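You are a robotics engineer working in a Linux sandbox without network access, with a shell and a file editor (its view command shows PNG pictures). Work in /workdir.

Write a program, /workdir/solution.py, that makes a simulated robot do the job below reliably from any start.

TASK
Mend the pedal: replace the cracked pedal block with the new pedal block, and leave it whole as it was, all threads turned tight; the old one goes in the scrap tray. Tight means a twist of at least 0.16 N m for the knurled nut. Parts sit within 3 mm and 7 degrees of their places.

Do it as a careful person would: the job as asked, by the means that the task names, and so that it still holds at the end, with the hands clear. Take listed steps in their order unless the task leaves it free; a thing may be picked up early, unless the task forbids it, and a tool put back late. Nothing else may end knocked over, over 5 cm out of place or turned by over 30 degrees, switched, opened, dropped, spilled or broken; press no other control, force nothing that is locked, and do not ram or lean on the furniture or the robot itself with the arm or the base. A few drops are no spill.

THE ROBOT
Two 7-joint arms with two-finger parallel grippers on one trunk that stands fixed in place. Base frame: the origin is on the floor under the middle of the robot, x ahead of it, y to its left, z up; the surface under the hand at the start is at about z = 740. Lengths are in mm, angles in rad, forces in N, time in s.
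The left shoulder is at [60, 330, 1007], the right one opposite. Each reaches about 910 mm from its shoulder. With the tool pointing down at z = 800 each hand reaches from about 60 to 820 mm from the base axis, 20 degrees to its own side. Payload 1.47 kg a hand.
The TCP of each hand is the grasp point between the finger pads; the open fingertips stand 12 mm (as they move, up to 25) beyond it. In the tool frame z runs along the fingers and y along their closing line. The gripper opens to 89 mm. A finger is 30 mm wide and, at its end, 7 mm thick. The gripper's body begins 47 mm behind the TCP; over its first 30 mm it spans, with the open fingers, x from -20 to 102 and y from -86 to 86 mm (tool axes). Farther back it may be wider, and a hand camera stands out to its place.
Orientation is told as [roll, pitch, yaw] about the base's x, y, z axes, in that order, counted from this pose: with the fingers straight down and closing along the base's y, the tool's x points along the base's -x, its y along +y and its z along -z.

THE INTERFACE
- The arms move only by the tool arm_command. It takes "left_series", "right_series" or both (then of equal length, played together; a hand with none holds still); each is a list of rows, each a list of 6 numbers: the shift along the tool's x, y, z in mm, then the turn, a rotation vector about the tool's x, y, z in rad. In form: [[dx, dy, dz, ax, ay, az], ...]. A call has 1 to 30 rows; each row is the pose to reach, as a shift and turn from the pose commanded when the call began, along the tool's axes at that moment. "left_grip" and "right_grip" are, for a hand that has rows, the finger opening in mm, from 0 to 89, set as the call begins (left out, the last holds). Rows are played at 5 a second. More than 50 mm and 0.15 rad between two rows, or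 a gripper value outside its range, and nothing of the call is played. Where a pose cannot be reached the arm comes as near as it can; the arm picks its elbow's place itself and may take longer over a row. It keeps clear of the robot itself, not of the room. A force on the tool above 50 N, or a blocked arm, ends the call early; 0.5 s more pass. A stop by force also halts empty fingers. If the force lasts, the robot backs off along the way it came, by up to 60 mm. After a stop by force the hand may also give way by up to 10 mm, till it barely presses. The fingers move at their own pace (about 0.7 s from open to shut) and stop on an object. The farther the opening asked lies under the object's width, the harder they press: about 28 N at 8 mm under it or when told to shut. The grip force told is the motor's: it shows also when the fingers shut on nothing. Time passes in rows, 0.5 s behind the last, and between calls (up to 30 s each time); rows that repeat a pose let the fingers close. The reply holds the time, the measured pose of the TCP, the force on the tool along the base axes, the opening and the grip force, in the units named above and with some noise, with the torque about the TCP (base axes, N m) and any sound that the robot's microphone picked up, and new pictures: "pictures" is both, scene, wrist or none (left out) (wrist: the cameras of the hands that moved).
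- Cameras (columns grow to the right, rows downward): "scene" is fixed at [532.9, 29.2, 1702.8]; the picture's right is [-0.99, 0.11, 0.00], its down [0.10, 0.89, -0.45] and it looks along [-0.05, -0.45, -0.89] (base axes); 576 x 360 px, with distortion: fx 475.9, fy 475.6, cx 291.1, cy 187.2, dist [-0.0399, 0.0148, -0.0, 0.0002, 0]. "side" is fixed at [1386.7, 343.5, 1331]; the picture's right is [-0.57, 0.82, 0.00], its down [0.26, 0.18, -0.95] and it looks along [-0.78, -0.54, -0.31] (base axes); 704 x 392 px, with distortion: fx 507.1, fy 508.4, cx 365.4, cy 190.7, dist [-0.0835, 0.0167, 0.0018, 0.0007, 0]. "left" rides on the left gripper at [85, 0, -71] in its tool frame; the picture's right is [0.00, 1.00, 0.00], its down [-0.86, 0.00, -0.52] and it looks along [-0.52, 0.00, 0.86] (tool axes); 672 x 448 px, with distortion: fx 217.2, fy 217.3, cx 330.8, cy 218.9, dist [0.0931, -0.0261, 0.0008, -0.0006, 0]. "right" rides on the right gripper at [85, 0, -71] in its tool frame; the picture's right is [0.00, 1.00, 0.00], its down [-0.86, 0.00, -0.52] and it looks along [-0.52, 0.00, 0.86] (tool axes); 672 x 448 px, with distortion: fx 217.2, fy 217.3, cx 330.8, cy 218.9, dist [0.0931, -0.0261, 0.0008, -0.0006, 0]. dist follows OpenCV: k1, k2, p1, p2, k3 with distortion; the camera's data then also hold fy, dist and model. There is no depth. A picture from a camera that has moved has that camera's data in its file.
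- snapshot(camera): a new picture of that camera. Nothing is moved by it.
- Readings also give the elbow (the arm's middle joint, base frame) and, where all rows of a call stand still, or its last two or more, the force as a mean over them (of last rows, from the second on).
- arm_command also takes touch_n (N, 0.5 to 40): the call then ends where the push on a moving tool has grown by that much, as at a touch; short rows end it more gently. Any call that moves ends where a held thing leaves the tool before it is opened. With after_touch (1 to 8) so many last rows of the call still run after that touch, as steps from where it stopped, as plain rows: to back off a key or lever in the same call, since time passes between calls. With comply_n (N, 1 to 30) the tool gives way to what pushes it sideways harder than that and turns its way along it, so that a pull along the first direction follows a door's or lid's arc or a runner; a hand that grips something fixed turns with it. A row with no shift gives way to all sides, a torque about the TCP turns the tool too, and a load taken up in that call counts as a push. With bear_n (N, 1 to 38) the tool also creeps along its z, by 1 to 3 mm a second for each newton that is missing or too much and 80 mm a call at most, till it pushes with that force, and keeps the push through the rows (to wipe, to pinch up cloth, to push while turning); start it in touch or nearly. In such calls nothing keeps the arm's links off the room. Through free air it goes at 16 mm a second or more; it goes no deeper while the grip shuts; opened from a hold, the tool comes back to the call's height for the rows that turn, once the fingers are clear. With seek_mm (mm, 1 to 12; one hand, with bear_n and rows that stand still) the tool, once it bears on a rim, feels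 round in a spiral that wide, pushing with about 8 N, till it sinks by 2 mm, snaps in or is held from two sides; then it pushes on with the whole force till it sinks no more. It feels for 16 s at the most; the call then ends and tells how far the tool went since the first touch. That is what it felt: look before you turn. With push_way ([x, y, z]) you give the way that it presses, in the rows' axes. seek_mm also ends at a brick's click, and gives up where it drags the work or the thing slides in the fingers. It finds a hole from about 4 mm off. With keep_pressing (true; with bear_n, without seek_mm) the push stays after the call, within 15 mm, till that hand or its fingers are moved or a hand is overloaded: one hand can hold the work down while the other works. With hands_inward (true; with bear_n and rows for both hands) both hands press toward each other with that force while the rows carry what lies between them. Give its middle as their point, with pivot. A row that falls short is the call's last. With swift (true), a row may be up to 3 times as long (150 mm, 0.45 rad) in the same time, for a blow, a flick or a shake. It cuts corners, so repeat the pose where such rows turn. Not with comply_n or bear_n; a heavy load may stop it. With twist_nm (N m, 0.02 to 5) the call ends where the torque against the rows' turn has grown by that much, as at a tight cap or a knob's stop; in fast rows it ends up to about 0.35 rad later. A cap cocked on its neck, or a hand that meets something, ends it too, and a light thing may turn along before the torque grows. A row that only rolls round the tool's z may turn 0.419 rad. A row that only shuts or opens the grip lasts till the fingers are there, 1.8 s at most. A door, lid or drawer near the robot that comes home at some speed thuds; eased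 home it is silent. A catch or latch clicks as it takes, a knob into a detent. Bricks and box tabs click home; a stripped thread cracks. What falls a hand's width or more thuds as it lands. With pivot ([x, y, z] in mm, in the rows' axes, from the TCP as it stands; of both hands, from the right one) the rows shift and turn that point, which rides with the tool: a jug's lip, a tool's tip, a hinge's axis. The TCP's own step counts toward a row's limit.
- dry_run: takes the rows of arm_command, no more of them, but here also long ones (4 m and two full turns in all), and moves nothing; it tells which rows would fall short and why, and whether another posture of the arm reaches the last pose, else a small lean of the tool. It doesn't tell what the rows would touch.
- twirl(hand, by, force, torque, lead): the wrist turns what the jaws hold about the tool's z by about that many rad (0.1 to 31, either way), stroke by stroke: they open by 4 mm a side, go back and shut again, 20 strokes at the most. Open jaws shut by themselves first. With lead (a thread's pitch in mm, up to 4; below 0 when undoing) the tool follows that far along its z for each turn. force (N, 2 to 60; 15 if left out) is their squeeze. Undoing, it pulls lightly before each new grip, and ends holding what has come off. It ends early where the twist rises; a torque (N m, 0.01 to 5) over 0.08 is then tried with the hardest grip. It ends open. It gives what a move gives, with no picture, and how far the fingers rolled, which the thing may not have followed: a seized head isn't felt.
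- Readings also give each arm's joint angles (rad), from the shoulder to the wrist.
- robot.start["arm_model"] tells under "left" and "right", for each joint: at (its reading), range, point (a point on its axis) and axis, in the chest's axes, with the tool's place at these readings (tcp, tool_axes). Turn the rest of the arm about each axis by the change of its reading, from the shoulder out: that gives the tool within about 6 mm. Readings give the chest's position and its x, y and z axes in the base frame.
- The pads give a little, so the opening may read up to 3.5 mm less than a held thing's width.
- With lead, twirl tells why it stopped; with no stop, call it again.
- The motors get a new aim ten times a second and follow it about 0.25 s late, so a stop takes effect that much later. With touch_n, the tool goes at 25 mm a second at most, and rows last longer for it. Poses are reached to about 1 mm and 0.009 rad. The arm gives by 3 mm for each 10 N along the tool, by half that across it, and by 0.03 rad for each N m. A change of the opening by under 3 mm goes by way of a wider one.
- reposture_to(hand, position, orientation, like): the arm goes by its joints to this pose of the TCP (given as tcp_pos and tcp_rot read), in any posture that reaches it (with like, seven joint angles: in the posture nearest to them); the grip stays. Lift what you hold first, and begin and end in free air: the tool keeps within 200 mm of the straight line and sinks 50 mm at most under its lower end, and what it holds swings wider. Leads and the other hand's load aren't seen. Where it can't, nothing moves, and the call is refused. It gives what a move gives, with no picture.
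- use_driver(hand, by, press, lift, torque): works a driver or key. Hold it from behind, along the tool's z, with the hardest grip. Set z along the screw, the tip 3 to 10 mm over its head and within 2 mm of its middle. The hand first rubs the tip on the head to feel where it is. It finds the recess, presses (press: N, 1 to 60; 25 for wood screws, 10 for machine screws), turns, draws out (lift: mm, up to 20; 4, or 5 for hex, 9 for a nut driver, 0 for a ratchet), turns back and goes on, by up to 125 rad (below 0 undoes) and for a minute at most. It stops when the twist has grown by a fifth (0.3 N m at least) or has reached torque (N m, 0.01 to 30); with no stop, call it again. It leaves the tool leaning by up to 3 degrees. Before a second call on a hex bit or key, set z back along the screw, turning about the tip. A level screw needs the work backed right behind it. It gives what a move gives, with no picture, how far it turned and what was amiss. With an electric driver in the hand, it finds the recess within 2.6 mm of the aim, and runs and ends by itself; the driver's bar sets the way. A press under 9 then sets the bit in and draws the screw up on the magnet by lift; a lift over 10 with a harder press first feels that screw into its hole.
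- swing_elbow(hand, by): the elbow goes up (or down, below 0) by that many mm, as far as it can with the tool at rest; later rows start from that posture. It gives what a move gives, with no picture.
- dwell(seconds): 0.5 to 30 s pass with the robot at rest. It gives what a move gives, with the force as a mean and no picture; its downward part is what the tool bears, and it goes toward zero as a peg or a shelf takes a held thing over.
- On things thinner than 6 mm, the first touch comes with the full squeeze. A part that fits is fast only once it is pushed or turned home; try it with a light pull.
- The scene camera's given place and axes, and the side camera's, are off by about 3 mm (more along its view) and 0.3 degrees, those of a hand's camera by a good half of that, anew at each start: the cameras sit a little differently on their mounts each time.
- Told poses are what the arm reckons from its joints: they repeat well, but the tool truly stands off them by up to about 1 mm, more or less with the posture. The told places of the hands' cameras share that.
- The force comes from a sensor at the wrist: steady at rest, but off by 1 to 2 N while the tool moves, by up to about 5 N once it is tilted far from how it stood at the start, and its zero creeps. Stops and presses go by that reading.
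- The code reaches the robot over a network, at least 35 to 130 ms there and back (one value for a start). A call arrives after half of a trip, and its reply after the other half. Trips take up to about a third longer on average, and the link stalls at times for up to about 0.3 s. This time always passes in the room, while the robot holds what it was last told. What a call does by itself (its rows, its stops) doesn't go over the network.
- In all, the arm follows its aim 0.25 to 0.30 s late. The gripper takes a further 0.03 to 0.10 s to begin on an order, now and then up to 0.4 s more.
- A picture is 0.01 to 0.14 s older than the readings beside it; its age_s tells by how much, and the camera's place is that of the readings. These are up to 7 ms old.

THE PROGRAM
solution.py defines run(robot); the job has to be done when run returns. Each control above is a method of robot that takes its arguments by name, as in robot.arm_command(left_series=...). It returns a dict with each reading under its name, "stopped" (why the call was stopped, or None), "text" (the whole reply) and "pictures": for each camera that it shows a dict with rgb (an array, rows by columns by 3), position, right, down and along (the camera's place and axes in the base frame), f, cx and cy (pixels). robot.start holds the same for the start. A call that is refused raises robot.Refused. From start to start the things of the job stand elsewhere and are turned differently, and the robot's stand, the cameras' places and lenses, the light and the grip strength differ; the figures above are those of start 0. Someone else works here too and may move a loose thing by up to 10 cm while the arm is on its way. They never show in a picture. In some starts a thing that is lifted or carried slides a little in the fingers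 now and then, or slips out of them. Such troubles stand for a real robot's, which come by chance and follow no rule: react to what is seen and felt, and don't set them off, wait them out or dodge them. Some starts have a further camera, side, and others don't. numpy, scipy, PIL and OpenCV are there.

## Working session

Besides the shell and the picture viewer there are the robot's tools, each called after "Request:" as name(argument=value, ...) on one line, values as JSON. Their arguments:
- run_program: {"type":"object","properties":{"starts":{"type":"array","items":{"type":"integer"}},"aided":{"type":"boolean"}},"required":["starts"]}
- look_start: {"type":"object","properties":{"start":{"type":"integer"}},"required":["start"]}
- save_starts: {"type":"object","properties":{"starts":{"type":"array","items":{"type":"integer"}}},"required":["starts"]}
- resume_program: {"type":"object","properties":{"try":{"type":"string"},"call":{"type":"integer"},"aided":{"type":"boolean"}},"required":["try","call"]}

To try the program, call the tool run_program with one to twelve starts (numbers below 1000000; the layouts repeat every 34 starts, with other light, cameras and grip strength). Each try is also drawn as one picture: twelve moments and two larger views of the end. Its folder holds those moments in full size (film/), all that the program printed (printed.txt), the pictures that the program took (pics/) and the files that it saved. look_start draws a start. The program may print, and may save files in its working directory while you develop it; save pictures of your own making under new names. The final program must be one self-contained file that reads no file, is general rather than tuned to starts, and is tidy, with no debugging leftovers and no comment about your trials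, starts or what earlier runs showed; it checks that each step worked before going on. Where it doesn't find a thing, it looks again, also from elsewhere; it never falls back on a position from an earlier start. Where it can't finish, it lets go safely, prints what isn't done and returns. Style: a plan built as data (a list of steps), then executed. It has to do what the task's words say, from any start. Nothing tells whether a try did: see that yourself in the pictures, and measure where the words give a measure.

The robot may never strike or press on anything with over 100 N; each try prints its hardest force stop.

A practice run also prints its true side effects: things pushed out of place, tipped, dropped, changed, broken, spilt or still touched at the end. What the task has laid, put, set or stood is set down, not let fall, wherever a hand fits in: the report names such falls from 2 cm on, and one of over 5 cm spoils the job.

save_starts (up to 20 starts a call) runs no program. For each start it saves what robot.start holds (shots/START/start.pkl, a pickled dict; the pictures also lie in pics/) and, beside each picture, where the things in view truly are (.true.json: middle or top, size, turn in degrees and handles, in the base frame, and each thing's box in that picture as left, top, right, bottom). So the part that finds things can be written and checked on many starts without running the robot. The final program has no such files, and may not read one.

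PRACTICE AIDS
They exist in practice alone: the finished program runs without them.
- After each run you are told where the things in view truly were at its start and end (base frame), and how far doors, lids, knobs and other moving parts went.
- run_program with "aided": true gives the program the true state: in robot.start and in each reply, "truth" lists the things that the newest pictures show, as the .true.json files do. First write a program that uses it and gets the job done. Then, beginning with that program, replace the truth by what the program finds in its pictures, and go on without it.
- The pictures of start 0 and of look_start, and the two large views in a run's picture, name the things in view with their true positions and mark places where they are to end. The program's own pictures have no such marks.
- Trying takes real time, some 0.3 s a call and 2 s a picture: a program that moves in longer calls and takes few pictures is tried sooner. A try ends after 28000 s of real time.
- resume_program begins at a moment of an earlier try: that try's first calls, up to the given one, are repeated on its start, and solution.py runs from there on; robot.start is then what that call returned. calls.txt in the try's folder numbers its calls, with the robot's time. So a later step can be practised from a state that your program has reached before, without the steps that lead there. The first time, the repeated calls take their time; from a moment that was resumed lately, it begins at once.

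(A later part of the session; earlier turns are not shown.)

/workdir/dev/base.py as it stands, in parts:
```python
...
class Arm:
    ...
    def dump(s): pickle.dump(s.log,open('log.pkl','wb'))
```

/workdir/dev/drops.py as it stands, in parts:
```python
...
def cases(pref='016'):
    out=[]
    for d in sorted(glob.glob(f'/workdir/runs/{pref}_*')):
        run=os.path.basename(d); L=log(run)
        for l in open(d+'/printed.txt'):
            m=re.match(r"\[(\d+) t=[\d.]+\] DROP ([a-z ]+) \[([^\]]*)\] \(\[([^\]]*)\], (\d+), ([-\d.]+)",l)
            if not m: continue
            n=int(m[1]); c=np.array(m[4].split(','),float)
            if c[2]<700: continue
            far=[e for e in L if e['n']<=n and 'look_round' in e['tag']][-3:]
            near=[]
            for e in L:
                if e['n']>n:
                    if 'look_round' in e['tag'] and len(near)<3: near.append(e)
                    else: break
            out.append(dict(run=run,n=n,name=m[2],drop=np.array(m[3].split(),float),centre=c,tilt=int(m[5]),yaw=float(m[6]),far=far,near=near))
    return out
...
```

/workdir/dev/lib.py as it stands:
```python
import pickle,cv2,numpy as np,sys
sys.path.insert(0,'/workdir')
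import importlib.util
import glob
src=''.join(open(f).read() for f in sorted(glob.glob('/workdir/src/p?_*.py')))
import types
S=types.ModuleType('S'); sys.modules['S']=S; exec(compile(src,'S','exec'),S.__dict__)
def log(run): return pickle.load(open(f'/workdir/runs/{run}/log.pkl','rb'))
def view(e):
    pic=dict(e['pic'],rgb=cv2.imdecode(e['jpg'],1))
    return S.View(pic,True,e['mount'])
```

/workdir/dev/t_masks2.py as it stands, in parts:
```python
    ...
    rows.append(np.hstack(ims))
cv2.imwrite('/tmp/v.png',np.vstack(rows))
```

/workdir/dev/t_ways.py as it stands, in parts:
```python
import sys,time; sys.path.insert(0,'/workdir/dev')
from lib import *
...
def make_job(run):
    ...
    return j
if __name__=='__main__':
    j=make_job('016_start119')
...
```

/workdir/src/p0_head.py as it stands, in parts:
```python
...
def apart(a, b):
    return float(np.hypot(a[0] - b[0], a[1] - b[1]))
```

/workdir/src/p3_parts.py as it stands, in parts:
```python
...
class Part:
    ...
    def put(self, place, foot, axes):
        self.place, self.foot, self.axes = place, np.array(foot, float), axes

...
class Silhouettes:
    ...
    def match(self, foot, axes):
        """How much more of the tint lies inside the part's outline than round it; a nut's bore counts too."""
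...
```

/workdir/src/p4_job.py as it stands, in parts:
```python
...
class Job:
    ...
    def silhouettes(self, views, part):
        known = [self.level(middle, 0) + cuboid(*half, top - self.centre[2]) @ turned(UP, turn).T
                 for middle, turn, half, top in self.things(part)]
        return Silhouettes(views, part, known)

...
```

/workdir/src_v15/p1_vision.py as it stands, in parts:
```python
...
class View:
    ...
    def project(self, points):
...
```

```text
[76 t=150.1] FOUND first nut fallen tilt 52 ('knurled', 49, [-1, 0, 1])
[118 t=228.1] FOUND first nut table tilt 0 ('knurled', 0, [0, 0, 1])
[146 t=314.6] take off the second nut: the second nut isn't between the fingers
[168 t=344.6] FOUND second nut fallen tilt 180 ('knurled', 180, [-1, -1, 1])
[180 t=373.7] TUMBLE second nut
[180 t=373.7] take off the second nut: dropped
[289 t=544.2] FOUND second nut fallen tilt 93 ('knurled', 90, [0, -1, 2])
[333 t=621.1] FOUND second nut table tilt 0 ('knurled', 0, [0, -1, 1])
[346 t=642.9] TUMBLE end plate
[346 t=642.9] take off the end plate: dropped
[374 t=687.2] FOUND end plate table tilt 0 ('pedal e', 0, [0, 0, 0])
[386 t=713.5] TUMBLE cracked block
[386 t=713.5] put the cracked block in the scrap tray: dropped
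[413 t=752.1] FOUND cracked block table tilt 0 ('cracked', 0, [0, -1, 1])
[446 t=812.7] DROP new block
[446 t=812.7] put on the new block: dropped
[472 t=850.4] FOUND new block fallen tilt 86 ('pedal b', 96, [1, 0, 1])
[515 t=922.0] FOUND new block fallen tilt 90 ('pedal b', 90, [0, 0, 1])
[606 t=1071.3] put on the new block: the new block is nowhere to be seen
[642 t=1126.6] put on the new block: the new block is nowhere to be seen
[697 t=1207.8] put on the new block: the new block is nowhere to be seen
[698 t=1211.6] GONE put on the new block
[724 t=1247.4] The pedal is mended, and the cracked block is in the scrap tray.

start 131: the program ran to its end; ended at 1085 s after 607 calls; force stops 0; side effects: none; picture: runs/017_start131/film.png
truly, at the start (base frame, mm): pedal block middle [582.0, 101.0, 826.0], turned -135.0 degrees; pedal block middle [590.0, 219.0, 776.0], turned -10.0 degrees; pedal barrel middle [559.0, 78.0, 825.0], turned -135.0 degrees; pedal end plate middle [559.0, 78.0, 870.0], turned -135.0 degrees; knurled nut middle [582.0, 101.0, 874.0], turned -135.0 degrees; knurled nut middle [535.0, 54.0, 874.0], turned -135.0 degrees; cracked pedal block middle [535.0, 54.0, 826.0], turned -135.0 degrees; scrap tray top [383.0, 47.0, 744.0], turned -163.0 degrees; scrap tray middle [383.0, 47.0, 755.0], turned -163.0 degrees; leaflet middle [707.0, -56.0, 873.0], turned -135.0 degrees
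truly, at the end (base frame, mm): pedal block middle [582.0, 101.0, 826.0], turned -135.0 degrees; pedal block middle [535.0, 54.0, 826.0], turned -135.0 degrees; pedal barrel middle [559.0, 78.0, 825.0], turned -135.0 degrees; pedal end plate middle [559.0, 77.0, 870.0], turned -135.0 degrees; knurled nut middle [582.0, 101.0, 874.0], turned 60.0 degrees; knurled nut middle [535.0, 54.0, 874.0], turned 25.0 degrees; cracked pedal block middle [386.0, 50.0, 756.0], turned 35.0 degrees; scrap tray top [383.0, 47.0, 744.0], turned -163.0 degrees; leaflet middle [707.0, -56.0, 873.0], turned -135.0 degrees; scrap tray middle [383.0, 47.0, 755.0], turned -163.0 degrees; rubber pad middle [776.0, 310.0, 755.0], turned -135.0 degrees; saddle washer middle [732.0, 354.0, 758.0], turned -135.0 degrees; nose spacer middle [865.0, 221.0, 771.0], turned -135.0 degrees; saddle wing nut middle [687.0, 399.0, 760.0], turned -45.0 degrees; rubber pad middle [822.0, 355.0, 755.0], turned -135.0 degrees; spring cup middle [866.0, 310.0, 754.0], turned -135.0 degrees
[48 t=106.7] TUMBLE first nut
[48 t=106.7] take off the first nut: dropped
[76 t=148.3] FOUND first nut table tilt 0 ('knurled', 0, [-1, 0, 0])
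[105 t=228.8] DROP second nut
[105 t=228.8] take off the second nut: dropped
[128 t=262.3] FOUND second nut fallen tilt 90 ('knurled', 90, [-1, 0, 0])
[128 t=262.3] take off the second nut: the hand has no way to the second nut
[153 t=297.0] FOUND second nut table tilt 0 ('knurled', 90, [-1, 1, -2])
[163 t=311.6] DROP end plate
[163 t=311.6] take off the end plate: dropped
[189 t=350.1] FOUND end plate table tilt 0 ('pedal e', 0, [-1, 1, -1])
[202 t=375.1] TUMBLE cracked block
[202 t=375.1] put the cracked block in the scrap tray: dropped
[228 t=412.5] FOUND cracked block fallen tilt 90 ('cracked', 90, [-9, 0, 0])
[264 t=466.8] put on the new block: the new block isn't seen standing anywhere
[290 t=504.1] FOUND new block fallen tilt 90 ('pedal b', 90, [-1, 1, 0])
[300 t=526.9] DROP new block
[300 t=526.9] put on the new block: dropped
[325 t=564.8] FOUND new block fallen tilt 90 ('pedal b', 90, [-1, 2, 0])
[369 t=637.5] FOUND new block table tilt 0 None
[416 t=705.6] screw on the second nut: the second nut stands where the hand can't take it as usual
[422 t=720.5] screw on the second nut: the fingers missed the second nut
[447 t=756.4] FOUND second nut fallen tilt 90 ('knurled', 90, [-1, 0, 0])
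[490 t=826.4] FOUND second nut fallen tilt 90 ('knurled', 90, [-1, 1, 0])
[533 t=905.1] FOUND second nut table tilt 0 ('knurled', 0, [-1, 1, 0])
[607 t=1085.2] The pedal is mended, and the cracked block is in the scrap tray.
```

```bash
cd /workdir; t(){ awk -v a=$2 -v b=$3 '$1+0>=a && $1+0<=b' runs/017_start$1/trace.txt | cut -c1-${4:-230} | sed 's/take_off_nut.put_by.//; s/scrap.//'; echo; }
t 120 80 83; t 120 255 256; t 119 266 271 400; t 126 336 338; t 119 226 228; t 127 304 307
cat > dev/t_near.py <<'E'
import sys,time,re; sys.path.insert(0,'/workdir/dev')
from t_ways import *
def found_cases(pref='017'):
    out=[]
    for d in sorted(glob.glob(f'/workdir/runs/{pref}_*')):
        run=d.split('/')[-1]; L=log(run)
        for l in open(d+'/printed.txt'):
            m=re.match(r"\[(\d+) t=[\d.]+\] FOUND ([a-z]+ [a-z]+) (\w+) tilt (\d+)",l)
            if not m: continue
            near=[e for e in L if e['n']<=int(m[1])][-3:]
            key={'nut':'knurled nut','plate':'pedal end plate'}.get(m[2].split()[1]) or {'new':'pedal block','cracked':'cracked pedal block'}[m[2].split()[0]]
            T=[t for e in near for t in e['truth'] if t['name']==key]
            t=min(T,key=lambda t:apart(t['centre'],near[1]['p']),default=None)
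            if t and apart(t['centre'],near[1]['p'])<40: out.append(dict(run=run,n=int(m[1]),name=m[2],said=int(m[4]),near=near,centre=np.array(t['centre']),tilt=t['tilt'],yaw=t['yaw']))
    return out
JOBS={}
def job_for(c):
    j=JOBS.get(c['run']) or JOBS.setdefault(c['run'],make_job(c['run']))
    for k,(place,foot,axes) in c['near'][0]['parts'].items():
        if foot is not None: j.parts[k].put(place,foot,axes)
    return j
if __name__=='__main__':
    C=found_cases(); pickle.dump(C,open('/tmp/cases2.pkl','wb')); rows=[]
    for c in C:
        if 'nut' in c['name'] and abs(c['said']-c['tilt'])>9:
            j=job_for(c); ims=[]
            for v,m in j.silhouettes([view(e) for e in c['near']],j.parts[c['name']]).masks:
                q=v.project(c['centre']); hs=25*v.picture['f']/((c['centre']-v.origin)@v.axes[2]); k=55/hs
                M=np.float32([[k,0,55-q[0]*k],[0,k,55-q[1]*k]])
                ims+=[cv2.warpAffine(np.ascontiguousarray(v.picture['rgb'][...,::-1]),M,(110,110),flags=2),cv2.cvtColor(cv2.warpAffine(np.uint8(m*127+127),M,(110,110)),8)]
                cv2.putText(ims[-2],'h%.0f'%(v.origin[2]-740),(2,106),0,0.4,(0,255,0),1)
            r=np.hstack(ims); cv2.putText(r,f"{c['run'][-3:]} {c['tilt']}>{c['said']}",(2,12),0,0.4,(0,255,0),1); rows.append(r)
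    while len(rows)%2: rows.append(rows[0]*0)
    cv2.imwrite('/tmp/v.png',np.vstack([np.hstack(rows[k:k+2]) for k in range(0,len(rows),2)]))
E
python dev/t_near.py
```

```text
80 t=156.7 take_fallen.lower {} rows=12 p=[543.6, 224.2, 802.6] r=[0.003, -0.451, -2.185] F=[0.4, 0.0, -0.1] w=38.1 gf=0.0 q7=0.747
81 t=159.8 take_fallen.feel_down {'touch_n': 5.0} rows=13 p=[543.3, 224.7, 771.6] r=[0.004, -0.45, -2.183] F=[0.4, -0.1, -0.2] w=38.1 gf=0.1 q7=0.719
82 t=161.2 take_fallen.shut_on.grip {'left_grip': 0.0} rows=1 p=[545.9, 225.9, 775.6] r=[0.004, -0.45, -2.181] F=[1.3, 1.9, 6.4] w=0.0 gf=22.2 q7=0.724
83 t=162.8 take_fallen.shut_on.grip {'left_grip': 36.0} rows=1 p=[545.8, 226.0, 775.5] r=[0.004, -0.45, -2.181] F=[0.3, -0.1, -0.2] w=36.0 gf=0.0 q7=0.724

255 t=485.1 take_fallen.shut_on.grip {'left_grip': 0.0} rows=1 p=[534.0, 227.0, 771.1] r=[0.002, -0.089, 0.885] F=[0.3, -0.1, -0.5] w=24.8 gf=27.9 q7=-1.92
256 t=486.1 take_fallen.shut_on.grip {'left_grip': 38.8} rows=1 p=[534.1, 227.0, 771.1] r=[0.002, -0.089, 0.885] F=[0.3, -0.1, -0.3] w=38.4 gf=0.1 q7=-1.92

266 t=506.3 set_aside.set_down.let_go.grip {'left_grip': 31.0} rows=1 p=[692.3, 154.8, 769.3] r=[0.0, -0.273, -1.92] F=[0.2, 0.0, -0.3] w=30.8 gf=0.0 q7=1.545
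267 t=507.3 set_aside.set_down.let_go {} rows=2 p=[692.2, 154.5, 787.3] r=[0.0, -0.273, -1.92] F=[0.1, -0.1, -0.1] w=30.8 gf=0.0 q7=1.546
268 t=509.3 _find_fallen.find_fallen.look_round._dropping_travel.travel.rise {} rows=7 p=[691.7, 154.0, 925.2] r=[0.0, -0.273, -1.92] F=[0.1, 0.1, -0.5] w=30.8 gf=0.1 q7=1.553
269 t=510.3 _find_fallen.find_fallen.look_round._dropping_travel.travel {} rows=1 p=[692.4, 154.3, 960.4] r=[0.003, -0.272, -1.922] F=[0.0, -0.3, 0.4] w=30.8 gf=0.0 q7=1.573
270 t=512.3 _find_fallen.find_fallen.look_round._dropping_travel.travel.sweep {'left_grip': 60.0} rows=24 p=[687.6, 154.1, 959.0] r=[0.0, -0.206, -2.681] F=[0.0, -0.4, 0.0] w=59.6 gf=0.1 q7=0.803 SHORT t: 512.3
271 REFUSED _find_fallen.find_fallen.look_round._dropping_travel.travel.sweep arm_command {'left_series': [[-4.162014598169001, -0.9826021460302988, 0.43289035821222677, 0.26370567895847635, 0.09638114013563998, 2.1545557234388113], [-4.490838140628539, -1.089718802568197, 0.5086482438034005, 0.26729348973283173, 0.09249859094572555, 2.2722827476227234], [-4.819661683088091, -1

336 t=633.2 take_fallen.feel_down {'touch_n': 5.0} rows=21 p=[435.0, -35.7, 779.0] r=[-0.002, -0.002, 2.867] F=[-0.5, 0.1, 0.2] w=40.3 gf=0.0 q7=0.443
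337 t=634.2 take_fallen.shut_on.grip {'left_grip': 0.0} rows=1 p=[435.0, -35.7, 779.0] r=[-0.002, -0.002, 2.867] F=[-0.5, 0.2, 0.3] w=33.5 gf=23.2 q7=0.443
338 t=635.2 take_fallen.shut_on.grip {'left_grip': 47.5} rows=1 p=[435.0, -35.7, 779.0] r=[-0.002, -0.002, 2.867] F=[-0.5, 0.2, 0.2] w=47.6 gf=0.1 q7=0.443

226 t=434.2 take_fallen {} rows=3 p=[477.6, 166.7, 790.8] r=[0.0, -0.089, -2.932] F=[-0.1, -0.4, -0.6] w=20.0 gf=27.8 q7=-0.098
227 t=438.3 set_aside._dropping_travel.travel.rise {} rows=8 p=[478.3, 167.0, 936.0] r=[0.0, -0.087, -2.932] F=[-0.2, 0.0, -1.0] w=20.0 gf=28.0 q7=0.047
228 t=440.3 set_aside._dropping_travel.travel.sweep.roll {} rows=5 p=[477.5, 166.5, 934.9] r=[0.084, 0.035, 1.367] F=[0.0, -0.4, -0.1] w=0.0 gf=20.0 q7=-1.576 STOP stopped in row 5 (left hand): the held thing l

304 t=578.0 take_fallen.feel_down {'touch_n': 5.0} rows=13 p=[404.8, 56.1, 773.8] r=[-0.002, 0.0, 2.508] F=[0.4, 0.2, -0.5] w=40.3 gf=0.0 q7=-0.033
305 t=579.3 take_fallen.shut_on.grip {'left_grip': 0.0} rows=1 p=[404.8, 56.0, 773.9] r=[-0.002, 0.0, 2.508] F=[0.0, 0.0, -0.2] w=24.1 gf=28.0 q7=-0.033
306 t=580.5 take_fallen {} rows=3 p=[404.5, 56.4, 794.6] r=[-0.002, 0.002, 2.508] F=[0.2, 0.2, -0.3] w=20.5 gf=2.2 q7=-0.014
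307 t=581.6 bring_over_tray._dropping_travel.travel.rise {} rows=7 p=[406.4, 54.5, 813.1] r=[-0.001, 0.011, 2.51] F=[0.2, -0.3, 2.3] w=0.0 gf=20.8 q7=0.0 STOP stopped in row 3 (left hand): the held thing left the tool; the c
```

View /tmp/v.png

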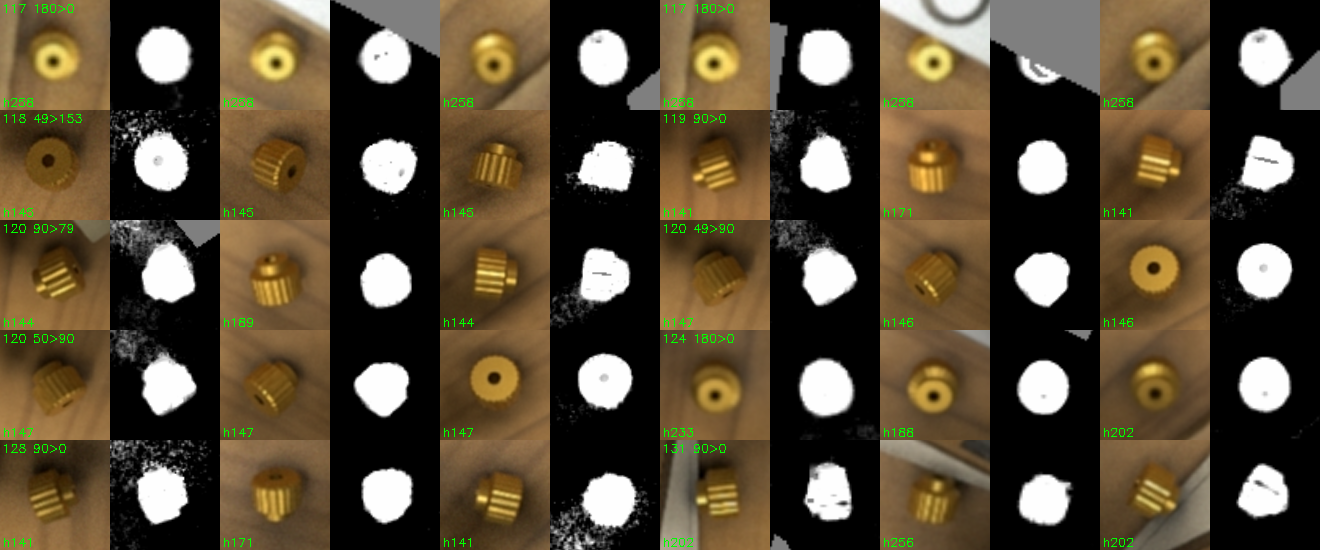

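```bash
cd /workdir && wc -l src/*.py && cat build.sh && cat src/p0_head.py src/p1_vision.py
```

```text
   80 src/dbg.py
   54 src/p0_head.py
  321 src/p1_vision.py
  175 src/p2_arm.py
  253 src/p3_parts.py
  847 src/p4_job.py
 1730 total
#!/bin/bash
cd /workdir/src
if [ "$1" = final ]; then cat p?_*.py > ../solution.py; else cat p?_*.py dbg.py > ../solution.py; fi
python -m py_compile ../solution.py && wc -l ../solution.py
"""Mend the pedal: swap the cracked block for the new one and screw the pedal together again.

Lengths are in mm and angles in rad. Positions are in the robot's base frame.
"""
from dataclasses import dataclass, replace
from functools import lru_cache
from itertools import product

import cv2
import numpy as np
from scipy import ndimage
from scipy.optimize import least_squares
from scipy.spatial.transform import Rotation

UP = np.array([0.0, 0.0, 1.0])
TABLE = 740.0

# The pedal and its parts; heights count from the table.
ROD_OFFSET = 33.0
BLOCK_SEAT = 50.0
PLATE_SEAT = 122.0
NUT_SEAT = 125.0
STUD_TOP = 133.0
CAP_TOP = 137.0
NUT_TOP = 143.0
THREAD = 12 * np.pi
TRAY_HALF = np.array([55.0, 75.0])
TRAY_FLOOR = 4.0
TRAY_RIM = 30.0


def wrap(angle, period=2 * np.pi):
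    return (angle + period / 2) % period - period / 2


def heading(angle):
    return np.array([np.cos(angle), np.sin(angle), 0.0])


def turned(axis, angle):
    return Rotation.from_rotvec(np.multiply(axis, angle)).as_matrix()


def turn_between(first, second):
    """The rotation vector, in the base frame, that takes one set of axes to another."""
    return Rotation.from_matrix(second @ first.T).as_rotvec()


def at_height(point, z):
    return np.array([point[0], point[1], z], float)


def apart(a, b):
    return float(np.hypot(a[0] - b[0], a[1] - b[1]))


# ---------------------------------------------------------------- pictures

LIGHT, RED, YELLOW = 0, 1, 2


class View:
    """A picture with its camera. Its layers are log brightness and two log colour ratios, all counted from wood."""

    def __init__(self, picture, on_hand=False, mount_error=np.zeros(6)):
        self.picture = picture
        self.told_axes = np.array([picture["right"], picture["down"], picture["along"]], float)
        self.correct(mount_error)
        rgb = cv2.GaussianBlur(np.asarray(picture["rgb"], np.float32), (0, 0), 0.5) + 4.0
        logs = np.log(rgb)
        layers = np.dstack([np.log(rgb.mean(2)), logs[..., 0] - logs[..., 1], logs[..., 1] - logs[..., 2]])
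        if on_hand:
            layers = layers[:int(0.86 * len(layers))]
        self.layers = layers - self.wood_colour(layers)

    @staticmethod
    def wood_colour(layers):
        pixels = layers[::3, ::3].reshape(-1, 3)
        brown = pixels[(np.abs(pixels[:, RED] - 0.28) < 0.16) & (np.abs(pixels[:, YELLOW] - 0.5) < 0.22)]
        if len(brown) < 50:
            return np.float32([np.median(pixels[:, LIGHT]), 0.26, 0.48])
        return np.median(brown[brown[:, LIGHT] > np.percentile(brown[:, LIGHT], 85) - 0.4], axis=0)

    def correct(self, mount_error):
        self.origin = np.asarray(self.picture["position"], float) + mount_error[:3] @ self.told_axes
        self.axes = Rotation.from_rotvec(mount_error[3:]).as_matrix().T @ self.told_axes

    def project(self, points):
        pic = self.picture
        local = (np.asarray(points, float) - self.origin) @ self.axes.T
        depth = np.maximum(local[..., 2], 1e-3)
        x, y = local[..., 0] / depth, local[..., 1] / depth
        k1, k2, p1, p2, k3 = pic.get("dist", np.zeros(5))
        beyond = x * x + y * y > 3.6
        x, y = np.where(beyond, 0.0, x), np.where(beyond, 0.0, y)
        r2 = x * x + y * y
        gain = 1 + r2 * (k1 + r2 * (k2 + r2 * k3))
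        column = pic["f"] * (x * gain + 2 * p1 * x * y + p2 * (r2 + 2 * x * x)) + pic["cx"]
        row = pic.get("fy", pic["f"]) * (y * gain + p1 * (r2 + 2 * y * y) + 2 * p2 * x * y) + pic["cy"]
        return np.where(beyond[..., None], -100.0, np.stack([column, row], -1))

    def behind(self, point, z):
        """Where the line of sight through a point meets a height."""
        return self.origin + (point - self.origin) * (z - self.origin[2]) / (point[2] - self.origin[2])

    def sample(self, points):
        """The layers where these points show; black where they lie outside the picture."""
        pixels = self.project(points)
        where = pixels.reshape(-1, 2)[:, ::-1].T
        values = [ndimage.map_coordinates(self.layers[..., k], where, order=1, cval=blank)
                  for k, blank in enumerate((-3.0, -0.2, -0.4))]
        return np.stack(values, -1).reshape(pixels.shape[:-1] + (3,))


def grid(centre, half, step, axes=np.eye(3)):
    """Points of a square round centre, in the plane of the first two of the axes."""
    ticks = np.arange(-round(half / step), round(half / step) + 1) * step
    a, b = np.meshgrid(ticks, ticks)
    return centre + a[..., None] * axes[:, 0] + b[..., None] * axes[:, 1]


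def ring_mean(layer, inner, outer, step):
    radius = np.linalg.norm(grid(np.zeros(3), outer + step, step), axis=-1)
    kernel = np.clip((outer - radius) / step + 0.5, 0, 1)
    if inner:
        kernel -= np.clip((inner - radius) / step + 0.5, 0, 1)
    return cv2.filter2D(layer, -1, np.float32(kernel / kernel.sum()), borderType=cv2.BORDER_REPLICATE)


def shifted(layer, offset, step):
    """The layer as read at an offset from each cell."""
    matrix = np.float32([[1, 0, -offset[0] / step], [0, 1, -offset[1] / step]])
    return cv2.warpAffine(layer, matrix, layer.shape[::-1], borderMode=cv2.BORDER_REPLICATE)


def peaks(score, spacing, count, floor):
    tops = np.argwhere((score == ndimage.maximum_filter(score, int(spacing) | 1)) & (score > floor))
    return sorted(map(tuple, tops), key=lambda cell: -score[cell])[:count]


def find_bore(view, centre, radius, search, axes=np.eye(3)):
    """The middle of the dark hole near centre, in the plane of the axes, and its contrast."""
    step = 0.25
    points = grid(centre, search + radius + 4, step, axes)
    light = view.sample(points)[..., LIGHT]
    contrast = ring_mean(light, radius + 0.4, radius + 3, step) - ring_mean(light, 1.0, radius - 0.4, step)
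    contrast[np.linalg.norm(points - centre, axis=-1) > search] = -9
    best = np.unravel_index(contrast.argmax(), contrast.shape)
    weight = np.maximum(contrast - 0.9 * contrast[best], 0) + 1e-9 * (contrast == contrast[best])
    weight[np.linalg.norm(points - points[best], axis=-1) > 2] = 0
    return np.tensordot(weight, points, 2) / weight.sum(), float(contrast[best])


def pedal_candidates(views, centre, half, step):
    """Places and directions of two brass nuts with steel between them, best first, with their scores."""
    points = grid(at_height(centre, TABLE + NUT_TOP - 2), half, step)
    maps = []
    for view in views:
        layers = view.sample(points)
        light, yellow = layers[..., LIGHT], layers[..., YELLOW]
        bore = ring_mean(light, 5, 9, step) - ring_mean(light, 0, 3, step)
        brass = np.minimum(ring_mean(yellow, 3, 9, step), 0.45) + np.clip(bore, -0.1, 0.35)
        maps.append((brass, np.maximum(ring_mean(yellow, 0, 6, step), -0.45)))
    angles = np.radians(np.arange(0, 180, 5))
    scores = np.zeros((len(angles),) + points.shape[:2], np.float32)
    for score, angle in zip(scores, angles):
        along = heading(angle)
        for brass, tint in maps:
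            nuts = np.minimum(shifted(brass, ROD_OFFSET * along, step), shifted(brass, -ROD_OFFSET * along, step))
            between = np.maximum.reduce([tint, shifted(tint, 10 * along, step), shifted(tint, -10 * along, step)])
            score += np.maximum(nuts - between - 0.15, 0) * (nuts > -0.15)
    best = scores.max(0)
    return [(at_height(points[cell], TABLE), angles[scores[:, cell[0], cell[1]].argmax()], float(best[cell]))
            for cell in peaks(best, 60 / step, 3, 0.15)]


def fit_pedal(sightings, centre, angle, top):
    """The pedal's middle and direction and the hand camera's mounting error, from its views of both nuts' bores."""
    seen = [(view, view.project(bores)) for view, bores in sightings]
    usual_error = np.array([1.2, 1.2, 2.0, 0.002, 0.002, 0.002])

    def misfit(x):
        bores = at_height(x, top) + np.outer([-1, 1], ROD_OFFSET * heading(x[2]))
        errors = [x[3:]]
        for view, pixels in seen:
            view.correct(x[3:] * usual_error)
            errors.append((view.project(bores) - pixels).ravel() / 0.5)
        return np.concatenate(errors)

    fit = least_squares(misfit, np.r_[centre[:2], angle, np.zeros(6)], loss="soft_l1", diff_step=1e-5)
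    return fit.x[:2], fit.x[2], fit.x[3:] * usual_error, float(np.abs(fit.fun[6:]).max() * 0.5)


def holes(view, centre, half, radius, floor=0.25):
    """Dark holes with an even, brighter rim in the level plane round centre."""
    step = 1.0
    points = grid(centre, half, step)
    light = view.sample(points)[..., LIGHT]
    soft = ring_mean(light, 0, 1.5, step)
    rim = np.minimum.reduce([shifted(soft, (radius + 3) * heading(a), step) for a in np.arange(8) * np.pi / 4])
    contrast = rim - ring_mean(light, 0, radius - 1, step)
    return [find_bore(view, points[cell], radius, 1.5)[0] for cell in peaks(contrast, 9, 25, floor)]


def circle(centre, radius, count=24):
    return centre + radius * np.array([heading(a) for a in np.arange(count) * 2 * np.pi / count])


def unlike(a, b):
    """How far two colours lie apart."""
    return np.linalg.norm((a - b) * [1.0, 3.0, 2.0], axis=-1)


def is_brass(colour):
    """Brass is yellower than wood, and still yellow where it glares."""
    return colour[..., YELLOW] - 1.6 * np.minimum(colour[..., RED], 0) * (colour[..., LIGHT] > 0.2) > 0.17


def is_pale(colour):
    return (colour[..., RED] < -0.09) & (colour[..., YELLOW] < -0.12) & (colour[..., RED] > -0.38)


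def is_wood(colour):
    light, red, yellow = np.moveaxis(colour, -1, 0)
    return (np.abs(red) < 0.07) & (np.abs(yellow) < 0.14) & (light > np.where(red > -0.03, -0.7, -0.4))


def blueness(colour):
    return np.clip((-colour[..., RED] - colour[..., YELLOW] - 0.85) / 0.15, 0, 1)


def hole_pairs(view, centre, half, radius):
    found = holes(view, centre, half, radius)
    return [(a, b) for i, a in enumerate(found) for b in found[:i] if abs(apart(a, b) - 2 * ROD_OFFSET) < 3]


def see_pedal(view, centre, half):
    """The bores of the two nuts on the pedal, or None."""
    for a, b in hole_pairs(view, centre, half, 3.0):
        tints = [np.median(view.sample(circle(bore, 7)), axis=0)[YELLOW] for bore in (a, b)]
        between = np.median(view.sample(circle((a + b) / 2, 5)), axis=0)
        if is_pale(between) and min(tints) > between[YELLOW] - 0.05 and max(tints) > between[YELLOW] + 0.2:
            return np.array([a, b])
    return None


def outline_fit(view, centre, half_sizes, angles):
    """For each turn of a level rectangle: the contrast across each of its sides, and how uneven it is inside."""
    along = np.stack([np.cos(angles), np.sin(angles), 0 * angles], -1)[:, None]
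    across = np.cross(UP, along)
    spread = np.linspace(-0.8, 0.8, 9)[:, None]
    a, b = half_sizes
    sides = [(along, a, across * b), (-along, a, across * b), (across, b, along * a), (-across, b, along * a)]
    inner, outer = (np.stack([view.sample(centre + out * (reach + gap) + spread * run) for out, reach, run in sides], 1)
                    for gap in (-1.5, 1.5))
    usual = np.median(inner, axis=(1, 2), keepdims=True)
    return np.minimum(unlike(inner, outer), 0.8).mean(-1), unlike(inner, usual).mean((1, 2))


def best_angle(angles, scores, period):
    """The middle of the peak of a score over turns."""
    top = scores.argmax()
    offsets = wrap(angles - angles[top], period)
    weight = np.maximum(scores - scores[top] + 0.25 * np.ptp(scores), 1e-9) * (np.abs(offsets) < 0.3)
    return angles[top] + (weight * offsets).sum() / weight.sum()


def see_blocks(view, centre, half):
    """Standing cream blocks, by their square top with its bore: (middle of the top, turn, score)."""
    found = []
    angles = np.radians(np.arange(0.0, 90.0, 2.0))
    plates = see_plates(view, view.behind(centre, centre[2] - 69), 1.4 * half + 50)
    for bore in holes(view, centre, half, 3.4):
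        if any(score > 0.55 and apart(view.behind(bore, middle[2]), middle) < 40 for middle, _, score in plates):
            continue
        if is_pale(np.median(view.sample(circle(bore, 8)), axis=0)):
            edges, uneven = outline_fit(view, bore, (12, 12), angles)
            scores = edges.mean(1) - uneven
            top = scores.argmax()
            squareness = scores[top] - scores[(top + len(angles) // 2) % len(angles)]
            score = min(scores[top] + np.sort(edges[top])[1], 2.5 * squareness)
            found.append((bore, best_angle(angles, scores, np.pi / 2), score))
    return found


def see_nuts(view, centre, half):
    """Upright brass nuts, by their round top with its bore, which stays yellow when the top glares."""
    found = []
    for bore in holes(view, centre, half, 3.0):
        core, inner, outer = (view.sample(circle(bore, radius)) for radius in (1.0, 8.5, 13.5))
        glares = np.median(inner[:, LIGHT]) > 0.1 and np.median(core[:, YELLOW]) > 0.4
        if glares or is_brass(inner).mean() > 0.8:
            found.append((bore, 0.0, np.minimum(unlike(inner, outer), 0.8).mean()))
    return found


def see_plates(view, centre, half):
    """End plates that lie flat, by their two holes and their outline."""
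    found = []
    for a, b in hole_pairs(view, centre, half, 3.8):
        if all(is_pale(np.median(view.sample(circle(hole, 8)), axis=0)) for hole in (a, b)):
            angle = np.arctan2(b[1] - a[1], b[0] - a[0])
            edges, _ = outline_fit(view, (a + b) / 2, (49, 14), np.array([angle]))
            found.append(((a + b) / 2, angle, edges.mean()))
    return found


def best_rectangle(evidence, half_sizes, step):
    """The cell and turn of the rectangle with the highest mean evidence inside, and that mean."""
    offsets = grid(np.zeros(3), np.hypot(*half_sizes) + step, step)
    angles = np.radians(np.arange(0.0, 180.0, 5.0))
    means = []
    for angle in angles:
        inside = np.clip((half_sizes - np.abs(offsets @ turned(UP, angle))[..., :2]) / step + 0.5, 0, 1).prod(-1)
        means.append(cv2.filter2D(np.float32(evidence), -1, np.float32(inside / inside.sum()),
                                  borderType=cv2.BORDER_CONSTANT))
    means = np.array(means)
    scores = means.max((1, 2))
    best = means[scores.argmax()]
    labels, _ = ndimage.label(best >= best.max() - 0.01)
    plateau = np.argwhere(labels == labels.flat[best.argmax()])
    return tuple(np.round(plateau.mean(0)).astype(int)), best_angle(angles, scores, np.pi), float(best.max())


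def see_tray(view, centre, half):
    """The blue tray: its middle, the turn of its short side, and the share of it that shows."""
    step = 3.0
    points = grid(at_height(centre, centre[2] + 0.6 * TRAY_RIM), half + 90, step)
    colours = view.sample(points)
    cell, angle, share = best_rectangle(blueness(colours) - is_wood(colours), TRAY_HALF, step)
    return at_height(points[cell], centre[2]), angle, share


class TableMap:
    """Where the table shows bare wood round the pedal, and where the leaflet's lower edge runs."""

    STEP = 4.0

    def __init__(self, views, centre):
        self.centre = centre
        self.points = grid(centre, 400, self.STEP)
        colours = np.array([view.sample(self.points) for view in views])
        wood = is_wood(colours).sum(0) > 0.4 * (colours[..., LIGHT] > -1.3).sum(0)
        wood = ndimage.binary_opening(ndimage.binary_closing(wood), iterations=2)
        self.room = ndimage.distance_transform_edt(np.pad(wood, 1))[1:-1, 1:-1] * self.STEP
        pale = (is_pale(colours) & (colours[..., LIGHT] > -0.6) & (colours[..., YELLOW] > -0.45)).any(0)
        paper = self.points[ndimage.binary_opening(pale & ~wood, iterations=4)] - centre
        self.to_leaflet, self.leaflet_edge = np.zeros(3), 999.0
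        if len(paper) > 300:
            self.fit_leaflet(self.points[wood] - centre, np.median(paper, axis=0))

    def fit_leaflet(self, wood, paper):
        """Takes the line at which the wood ends most sharply on the paper's side."""
        edges, best = np.arange(48.0, 300.0, 2.0), 0
        for angle in np.arctan2(paper[1], paper[0]) + np.radians(np.arange(-50, 51, 2)):
            normal = heading(angle)
            depths = np.sort(wood[np.abs(wood @ np.cross(UP, normal)) < 200] @ normal)
            before, at, after = (np.searchsorted(depths, edges + shift) for shift in (-14, 0, 14))
            drop = (at - before) - (after - at)
            if drop.max() > best:
                best, self.to_leaflet, self.leaflet_edge = drop.max(), normal, edges[drop.argmax()]

    def bare(self, points):
        """The radius of bare table round each point."""
        cells = (np.reshape(points, (-1, 3))[:, 1::-1] - self.points[0, 0, 1::-1]) / self.STEP
        return ndimage.map_coordinates(self.room, cells.T, order=1)

    def rule_out(self, point):
        self.room = np.minimum(self.room, np.linalg.norm((self.points - point)[..., :2], axis=-1) - 20)

    def leaflet_gap(self, points):
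        """How far points lie before or above the leaflet, which leans back from its lower edge."""
        height = points[:, 2] - self.centre[2]
        before = self.leaflet_edge + 0.48 * height - (points - self.centre) @ self.to_leaflet
        return np.maximum(0.9 * before, height - 270)
```

```bash
cd /workdir && cat src/p2_arm.py
```

```text
# ---------------------------------------------------------------- the arm

FINGER_TIP = 25.0
FINGERS_DOWN = np.diag([-1.0, 1.0, -1.0])
WRIST_RANGE = 2.65
STILL = np.zeros(6)


class Setback(Exception):
    """A step didn't work out; it may be tried again."""


def pointing_down(yaw, lean=0.0):
    """The tool's axes with the fingers down, leaned about their closing line."""
    return turned(UP, yaw) @ turned([0, 1, 0], lean) @ FINGERS_DOWN


def yaw_of(rotation):
    return np.arctan2(-rotation[0, 1], rotation[1, 1])


def leans_far(rotation):
    return rotation[2, 2] > -0.75


@lru_cache(maxsize=32)
def hand_points(opening):
    """Points on the outside of the hand, in the tool's axes."""
    gap = opening / 2
    finger = [(-15, 15, gap, gap + 8, 0, FINGER_TIP), (-15, 15, gap, gap + 13, -16, 0),
              (-12, 12, gap, gap + 20, -35, -16), (-8, 8, gap, gap + 32, -47, -33), (-8, 8, gap, gap + 43, -92, -45)]
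    body = [(-23, 23, -54, 54, -70, -47), (-36, 36, -55, 55, -150, -70), (-59, -36, -21, 21, -121, -79),
            (36, 107, -15, 15, -125, -61), (-50, 50, -50, 50, -290, -150)]
    mirrored = [(x0, x1, -y1, -y0, z0, z1) for x0, x1, y0, y1, z0, z1 in finger]
    points = []
    for box in np.reshape(finger + mirrored + body, (-1, 3, 2)):
        ticks = [np.linspace(low, high, int((high - low) / 14) + 2) for low, high in box]
        cells = np.stack(np.meshgrid(*ticks), -1).reshape(-1, 3)
        points.append(cells[((cells == box[:, 0]) | (cells == box[:, 1])).any(1)])
    return np.vstack(points)


class Arm:
    """One arm, moved by poses in the base frame."""

    def __init__(self, robot, side):
        self.robot, self.side, self.reading = robot, side, robot.start
        self.sense = 1 if side == "left" else -1
        shoulder = robot.start["arm_model"][side]["point"][0]
        self.shoulder = np.add(robot.start["chest position"], np.dot(shoulder, robot.start["chest axes"]))
        self.mount_error = np.zeros(6)
        self.take_aim(1.0)

    @property
    def position(self):
        return np.array(self.reading[self.side + "_tcp_pos"], float)

    @property
    def rotation(self):
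        return Rotation.from_euler("xyz", self.reading[self.side + "_tcp_rot"]).as_matrix() @ FINGERS_DOWN

    @property
    def width(self):
        return self.reading[self.side + "_gripper_width"]

    @property
    def twist(self):
        """The last joint's angle, counted anticlockwise from above."""
        return self.sense * self.reading[self.side + "_joint angles"][6]

    @property
    def stopped(self):
        return self.reading.get("stopped")

    def look(self):
        return View(self.robot.snapshot(camera=self.side)["pictures"][self.side], True, self.mount_error)

    def bearing(self, point):
        return np.arctan2(point[1] - self.shoulder[1], point[0] - self.shoulder[0])

    def easy_yaw(self, point):
        """The yaw that has the wrist near the middle of its range over a point."""
        return self.bearing(point) + np.pi

    def slack(self, position, rotation):
        """How far a pose lies inside the reach: the wrist's bend sits 247 behind the TCP and 76 beside the tool."""
        to_wrist = position - 247 * rotation[:, 2] - self.shoulder
        along = to_wrist @ rotation[:, 2]
        return 649 - np.hypot(along, np.linalg.norm(to_wrist - along * rotation[:, 2]) - 76)

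    def within_reach(self, position, rotation):
        """The pose, tipped outward about the fingers' ends by as little as the reach asks for."""
        pivot = position + 20 * rotation[:, 2]
        axis = np.cross(heading(self.bearing(position)), UP)
        for tip in np.arange(0.0, 0.7, 0.004):
            tipped = turned(axis, tip) @ rotation
            if self.slack(pivot - 20 * tipped[:, 2], tipped) >= 5:
                return pivot - 20 * tipped[:, 2], tipped
        raise Setback("a place is out of reach")

    def take_aim(self, share):
        """Moves the reckoning of the commanded pose toward the measured one; rows count from the commanded pose."""
        if share < 1:
            self.aim = self.aim + share * (self.position - self.aim)
            self.aim_rotation = turned(turn_between(self.aim_rotation, self.rotation), share) @ self.aim_rotation
        else:
            self.aim, self.aim_rotation = self.position, self.rotation
        self.doubt = max(share / (1 + share), 0.15)

    def command(self, rows, grip=None, **options):
        """Plays rows; tells whether they ran to their end."""
        options[self.side + "_series"] = np.asarray(rows, float).tolist()
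        if grip is not None:
            options[self.side + "_grip"] = float(grip)
        self.reading = self.robot.arm_command(**options)
        self.aim = self.aim + self.aim_rotation @ rows[-1][:3]
        self.aim_rotation = self.aim_rotation @ turned(rows[-1][3:], 1)
        if self.stopped or "bear_n" in options or not self.is_at(self.aim, self.aim_rotation):
            self.take_aim(1.0)
        elif np.linalg.norm(self.reading[self.side + "_force"]) < 1.5:
            self.take_aim(self.doubt)
        return not self.stopped

    def is_at(self, position, rotation):
        return np.linalg.norm(position - self.position) < 4 and np.linalg.norm(turn_between(rotation, self.rotation)) < 0.04

    def grip(self, opening):
        self.command([STILL], opening)

    def move(self, position, rotation, step=40.0, swing=None, hold=0, grip=None, **options):
        """Goes straight to a pose; swing is the way round the vertical, where the shorter one won't do."""
        start, start_rotation = self.aim, self.aim_rotation
        position, rotation = self.within_reach(position, rotation)
        if swing is None:
            swing = wrap(yaw_of(rotation) - yaw_of(start_rotation))
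        rest = turn_between(start_rotation, turned(UP, -swing) @ rotation)
        count = int(max(np.linalg.norm(position - start) / step, (abs(swing) + np.linalg.norm(rest)) / 0.13)) + 1
        shares = np.r_[np.arange(1, count + 1) / count, np.ones(hold)]
        for first in range(0, len(shares), 24):
            rows = [self.row_to(start + share * (position - start),
                                turned(UP, share * swing) @ turned(rest, share) @ start_rotation)
                    for share in shares[first:first + 24]]
            if not self.command(rows, grip, **options):
                return False
        return True

    def row_to(self, position, rotation):
        return np.r_[(position - self.aim) @ self.aim_rotation, turn_between(self.aim_rotation, rotation) @ self.aim_rotation]

    def roll(self, angle, step=0.41, lead=0.0, before=(), **options):
        """Rolls anticlockwise from above, rising by lead for each turn, after the rows given in before."""
        rows = list(before)
        start = rows[-1] if rows else np.zeros(6)
        count = int(abs(angle) / step) + 1
        rows += [start - np.array([0, 0, lead / (2 * np.pi), 0, 0, 1]) * angle * (k + 1) / count for k in range(count)]
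        return self.command(rows, **options)

    def sweep(self, position, rotation, grip=None):
        """Goes to a pose through free air, the way round that keeps the wrist inside its range."""
        sideways = wrap(self.bearing(position) - self.bearing(self.position))
        swing = min(wrap(yaw_of(rotation) - yaw_of(self.rotation)) + np.array([-2, 0, 2]) * np.pi,
                    key=lambda angle: abs(self.twist + angle - sideways))
        early = np.clip(self.twist + swing, -WRIST_RANGE, WRIST_RANGE) - self.twist
        if abs(early) > 0.5 and self.rotation[2, 2] < -0.97:
            yaw = yaw_of(self.rotation)
            if not self.roll(early, grip=grip):
                return False
            swing -= early + wrap(yaw_of(self.rotation) - yaw - early)
        return self.move(position, rotation, swing=swing, grip=grip)

    def twirl(self, angle, torque):
        self.reading = self.robot.twirl(hand=self.side, by=angle, force=30, torque=torque, lead=1.0)
        self.take_aim(1.0)
```

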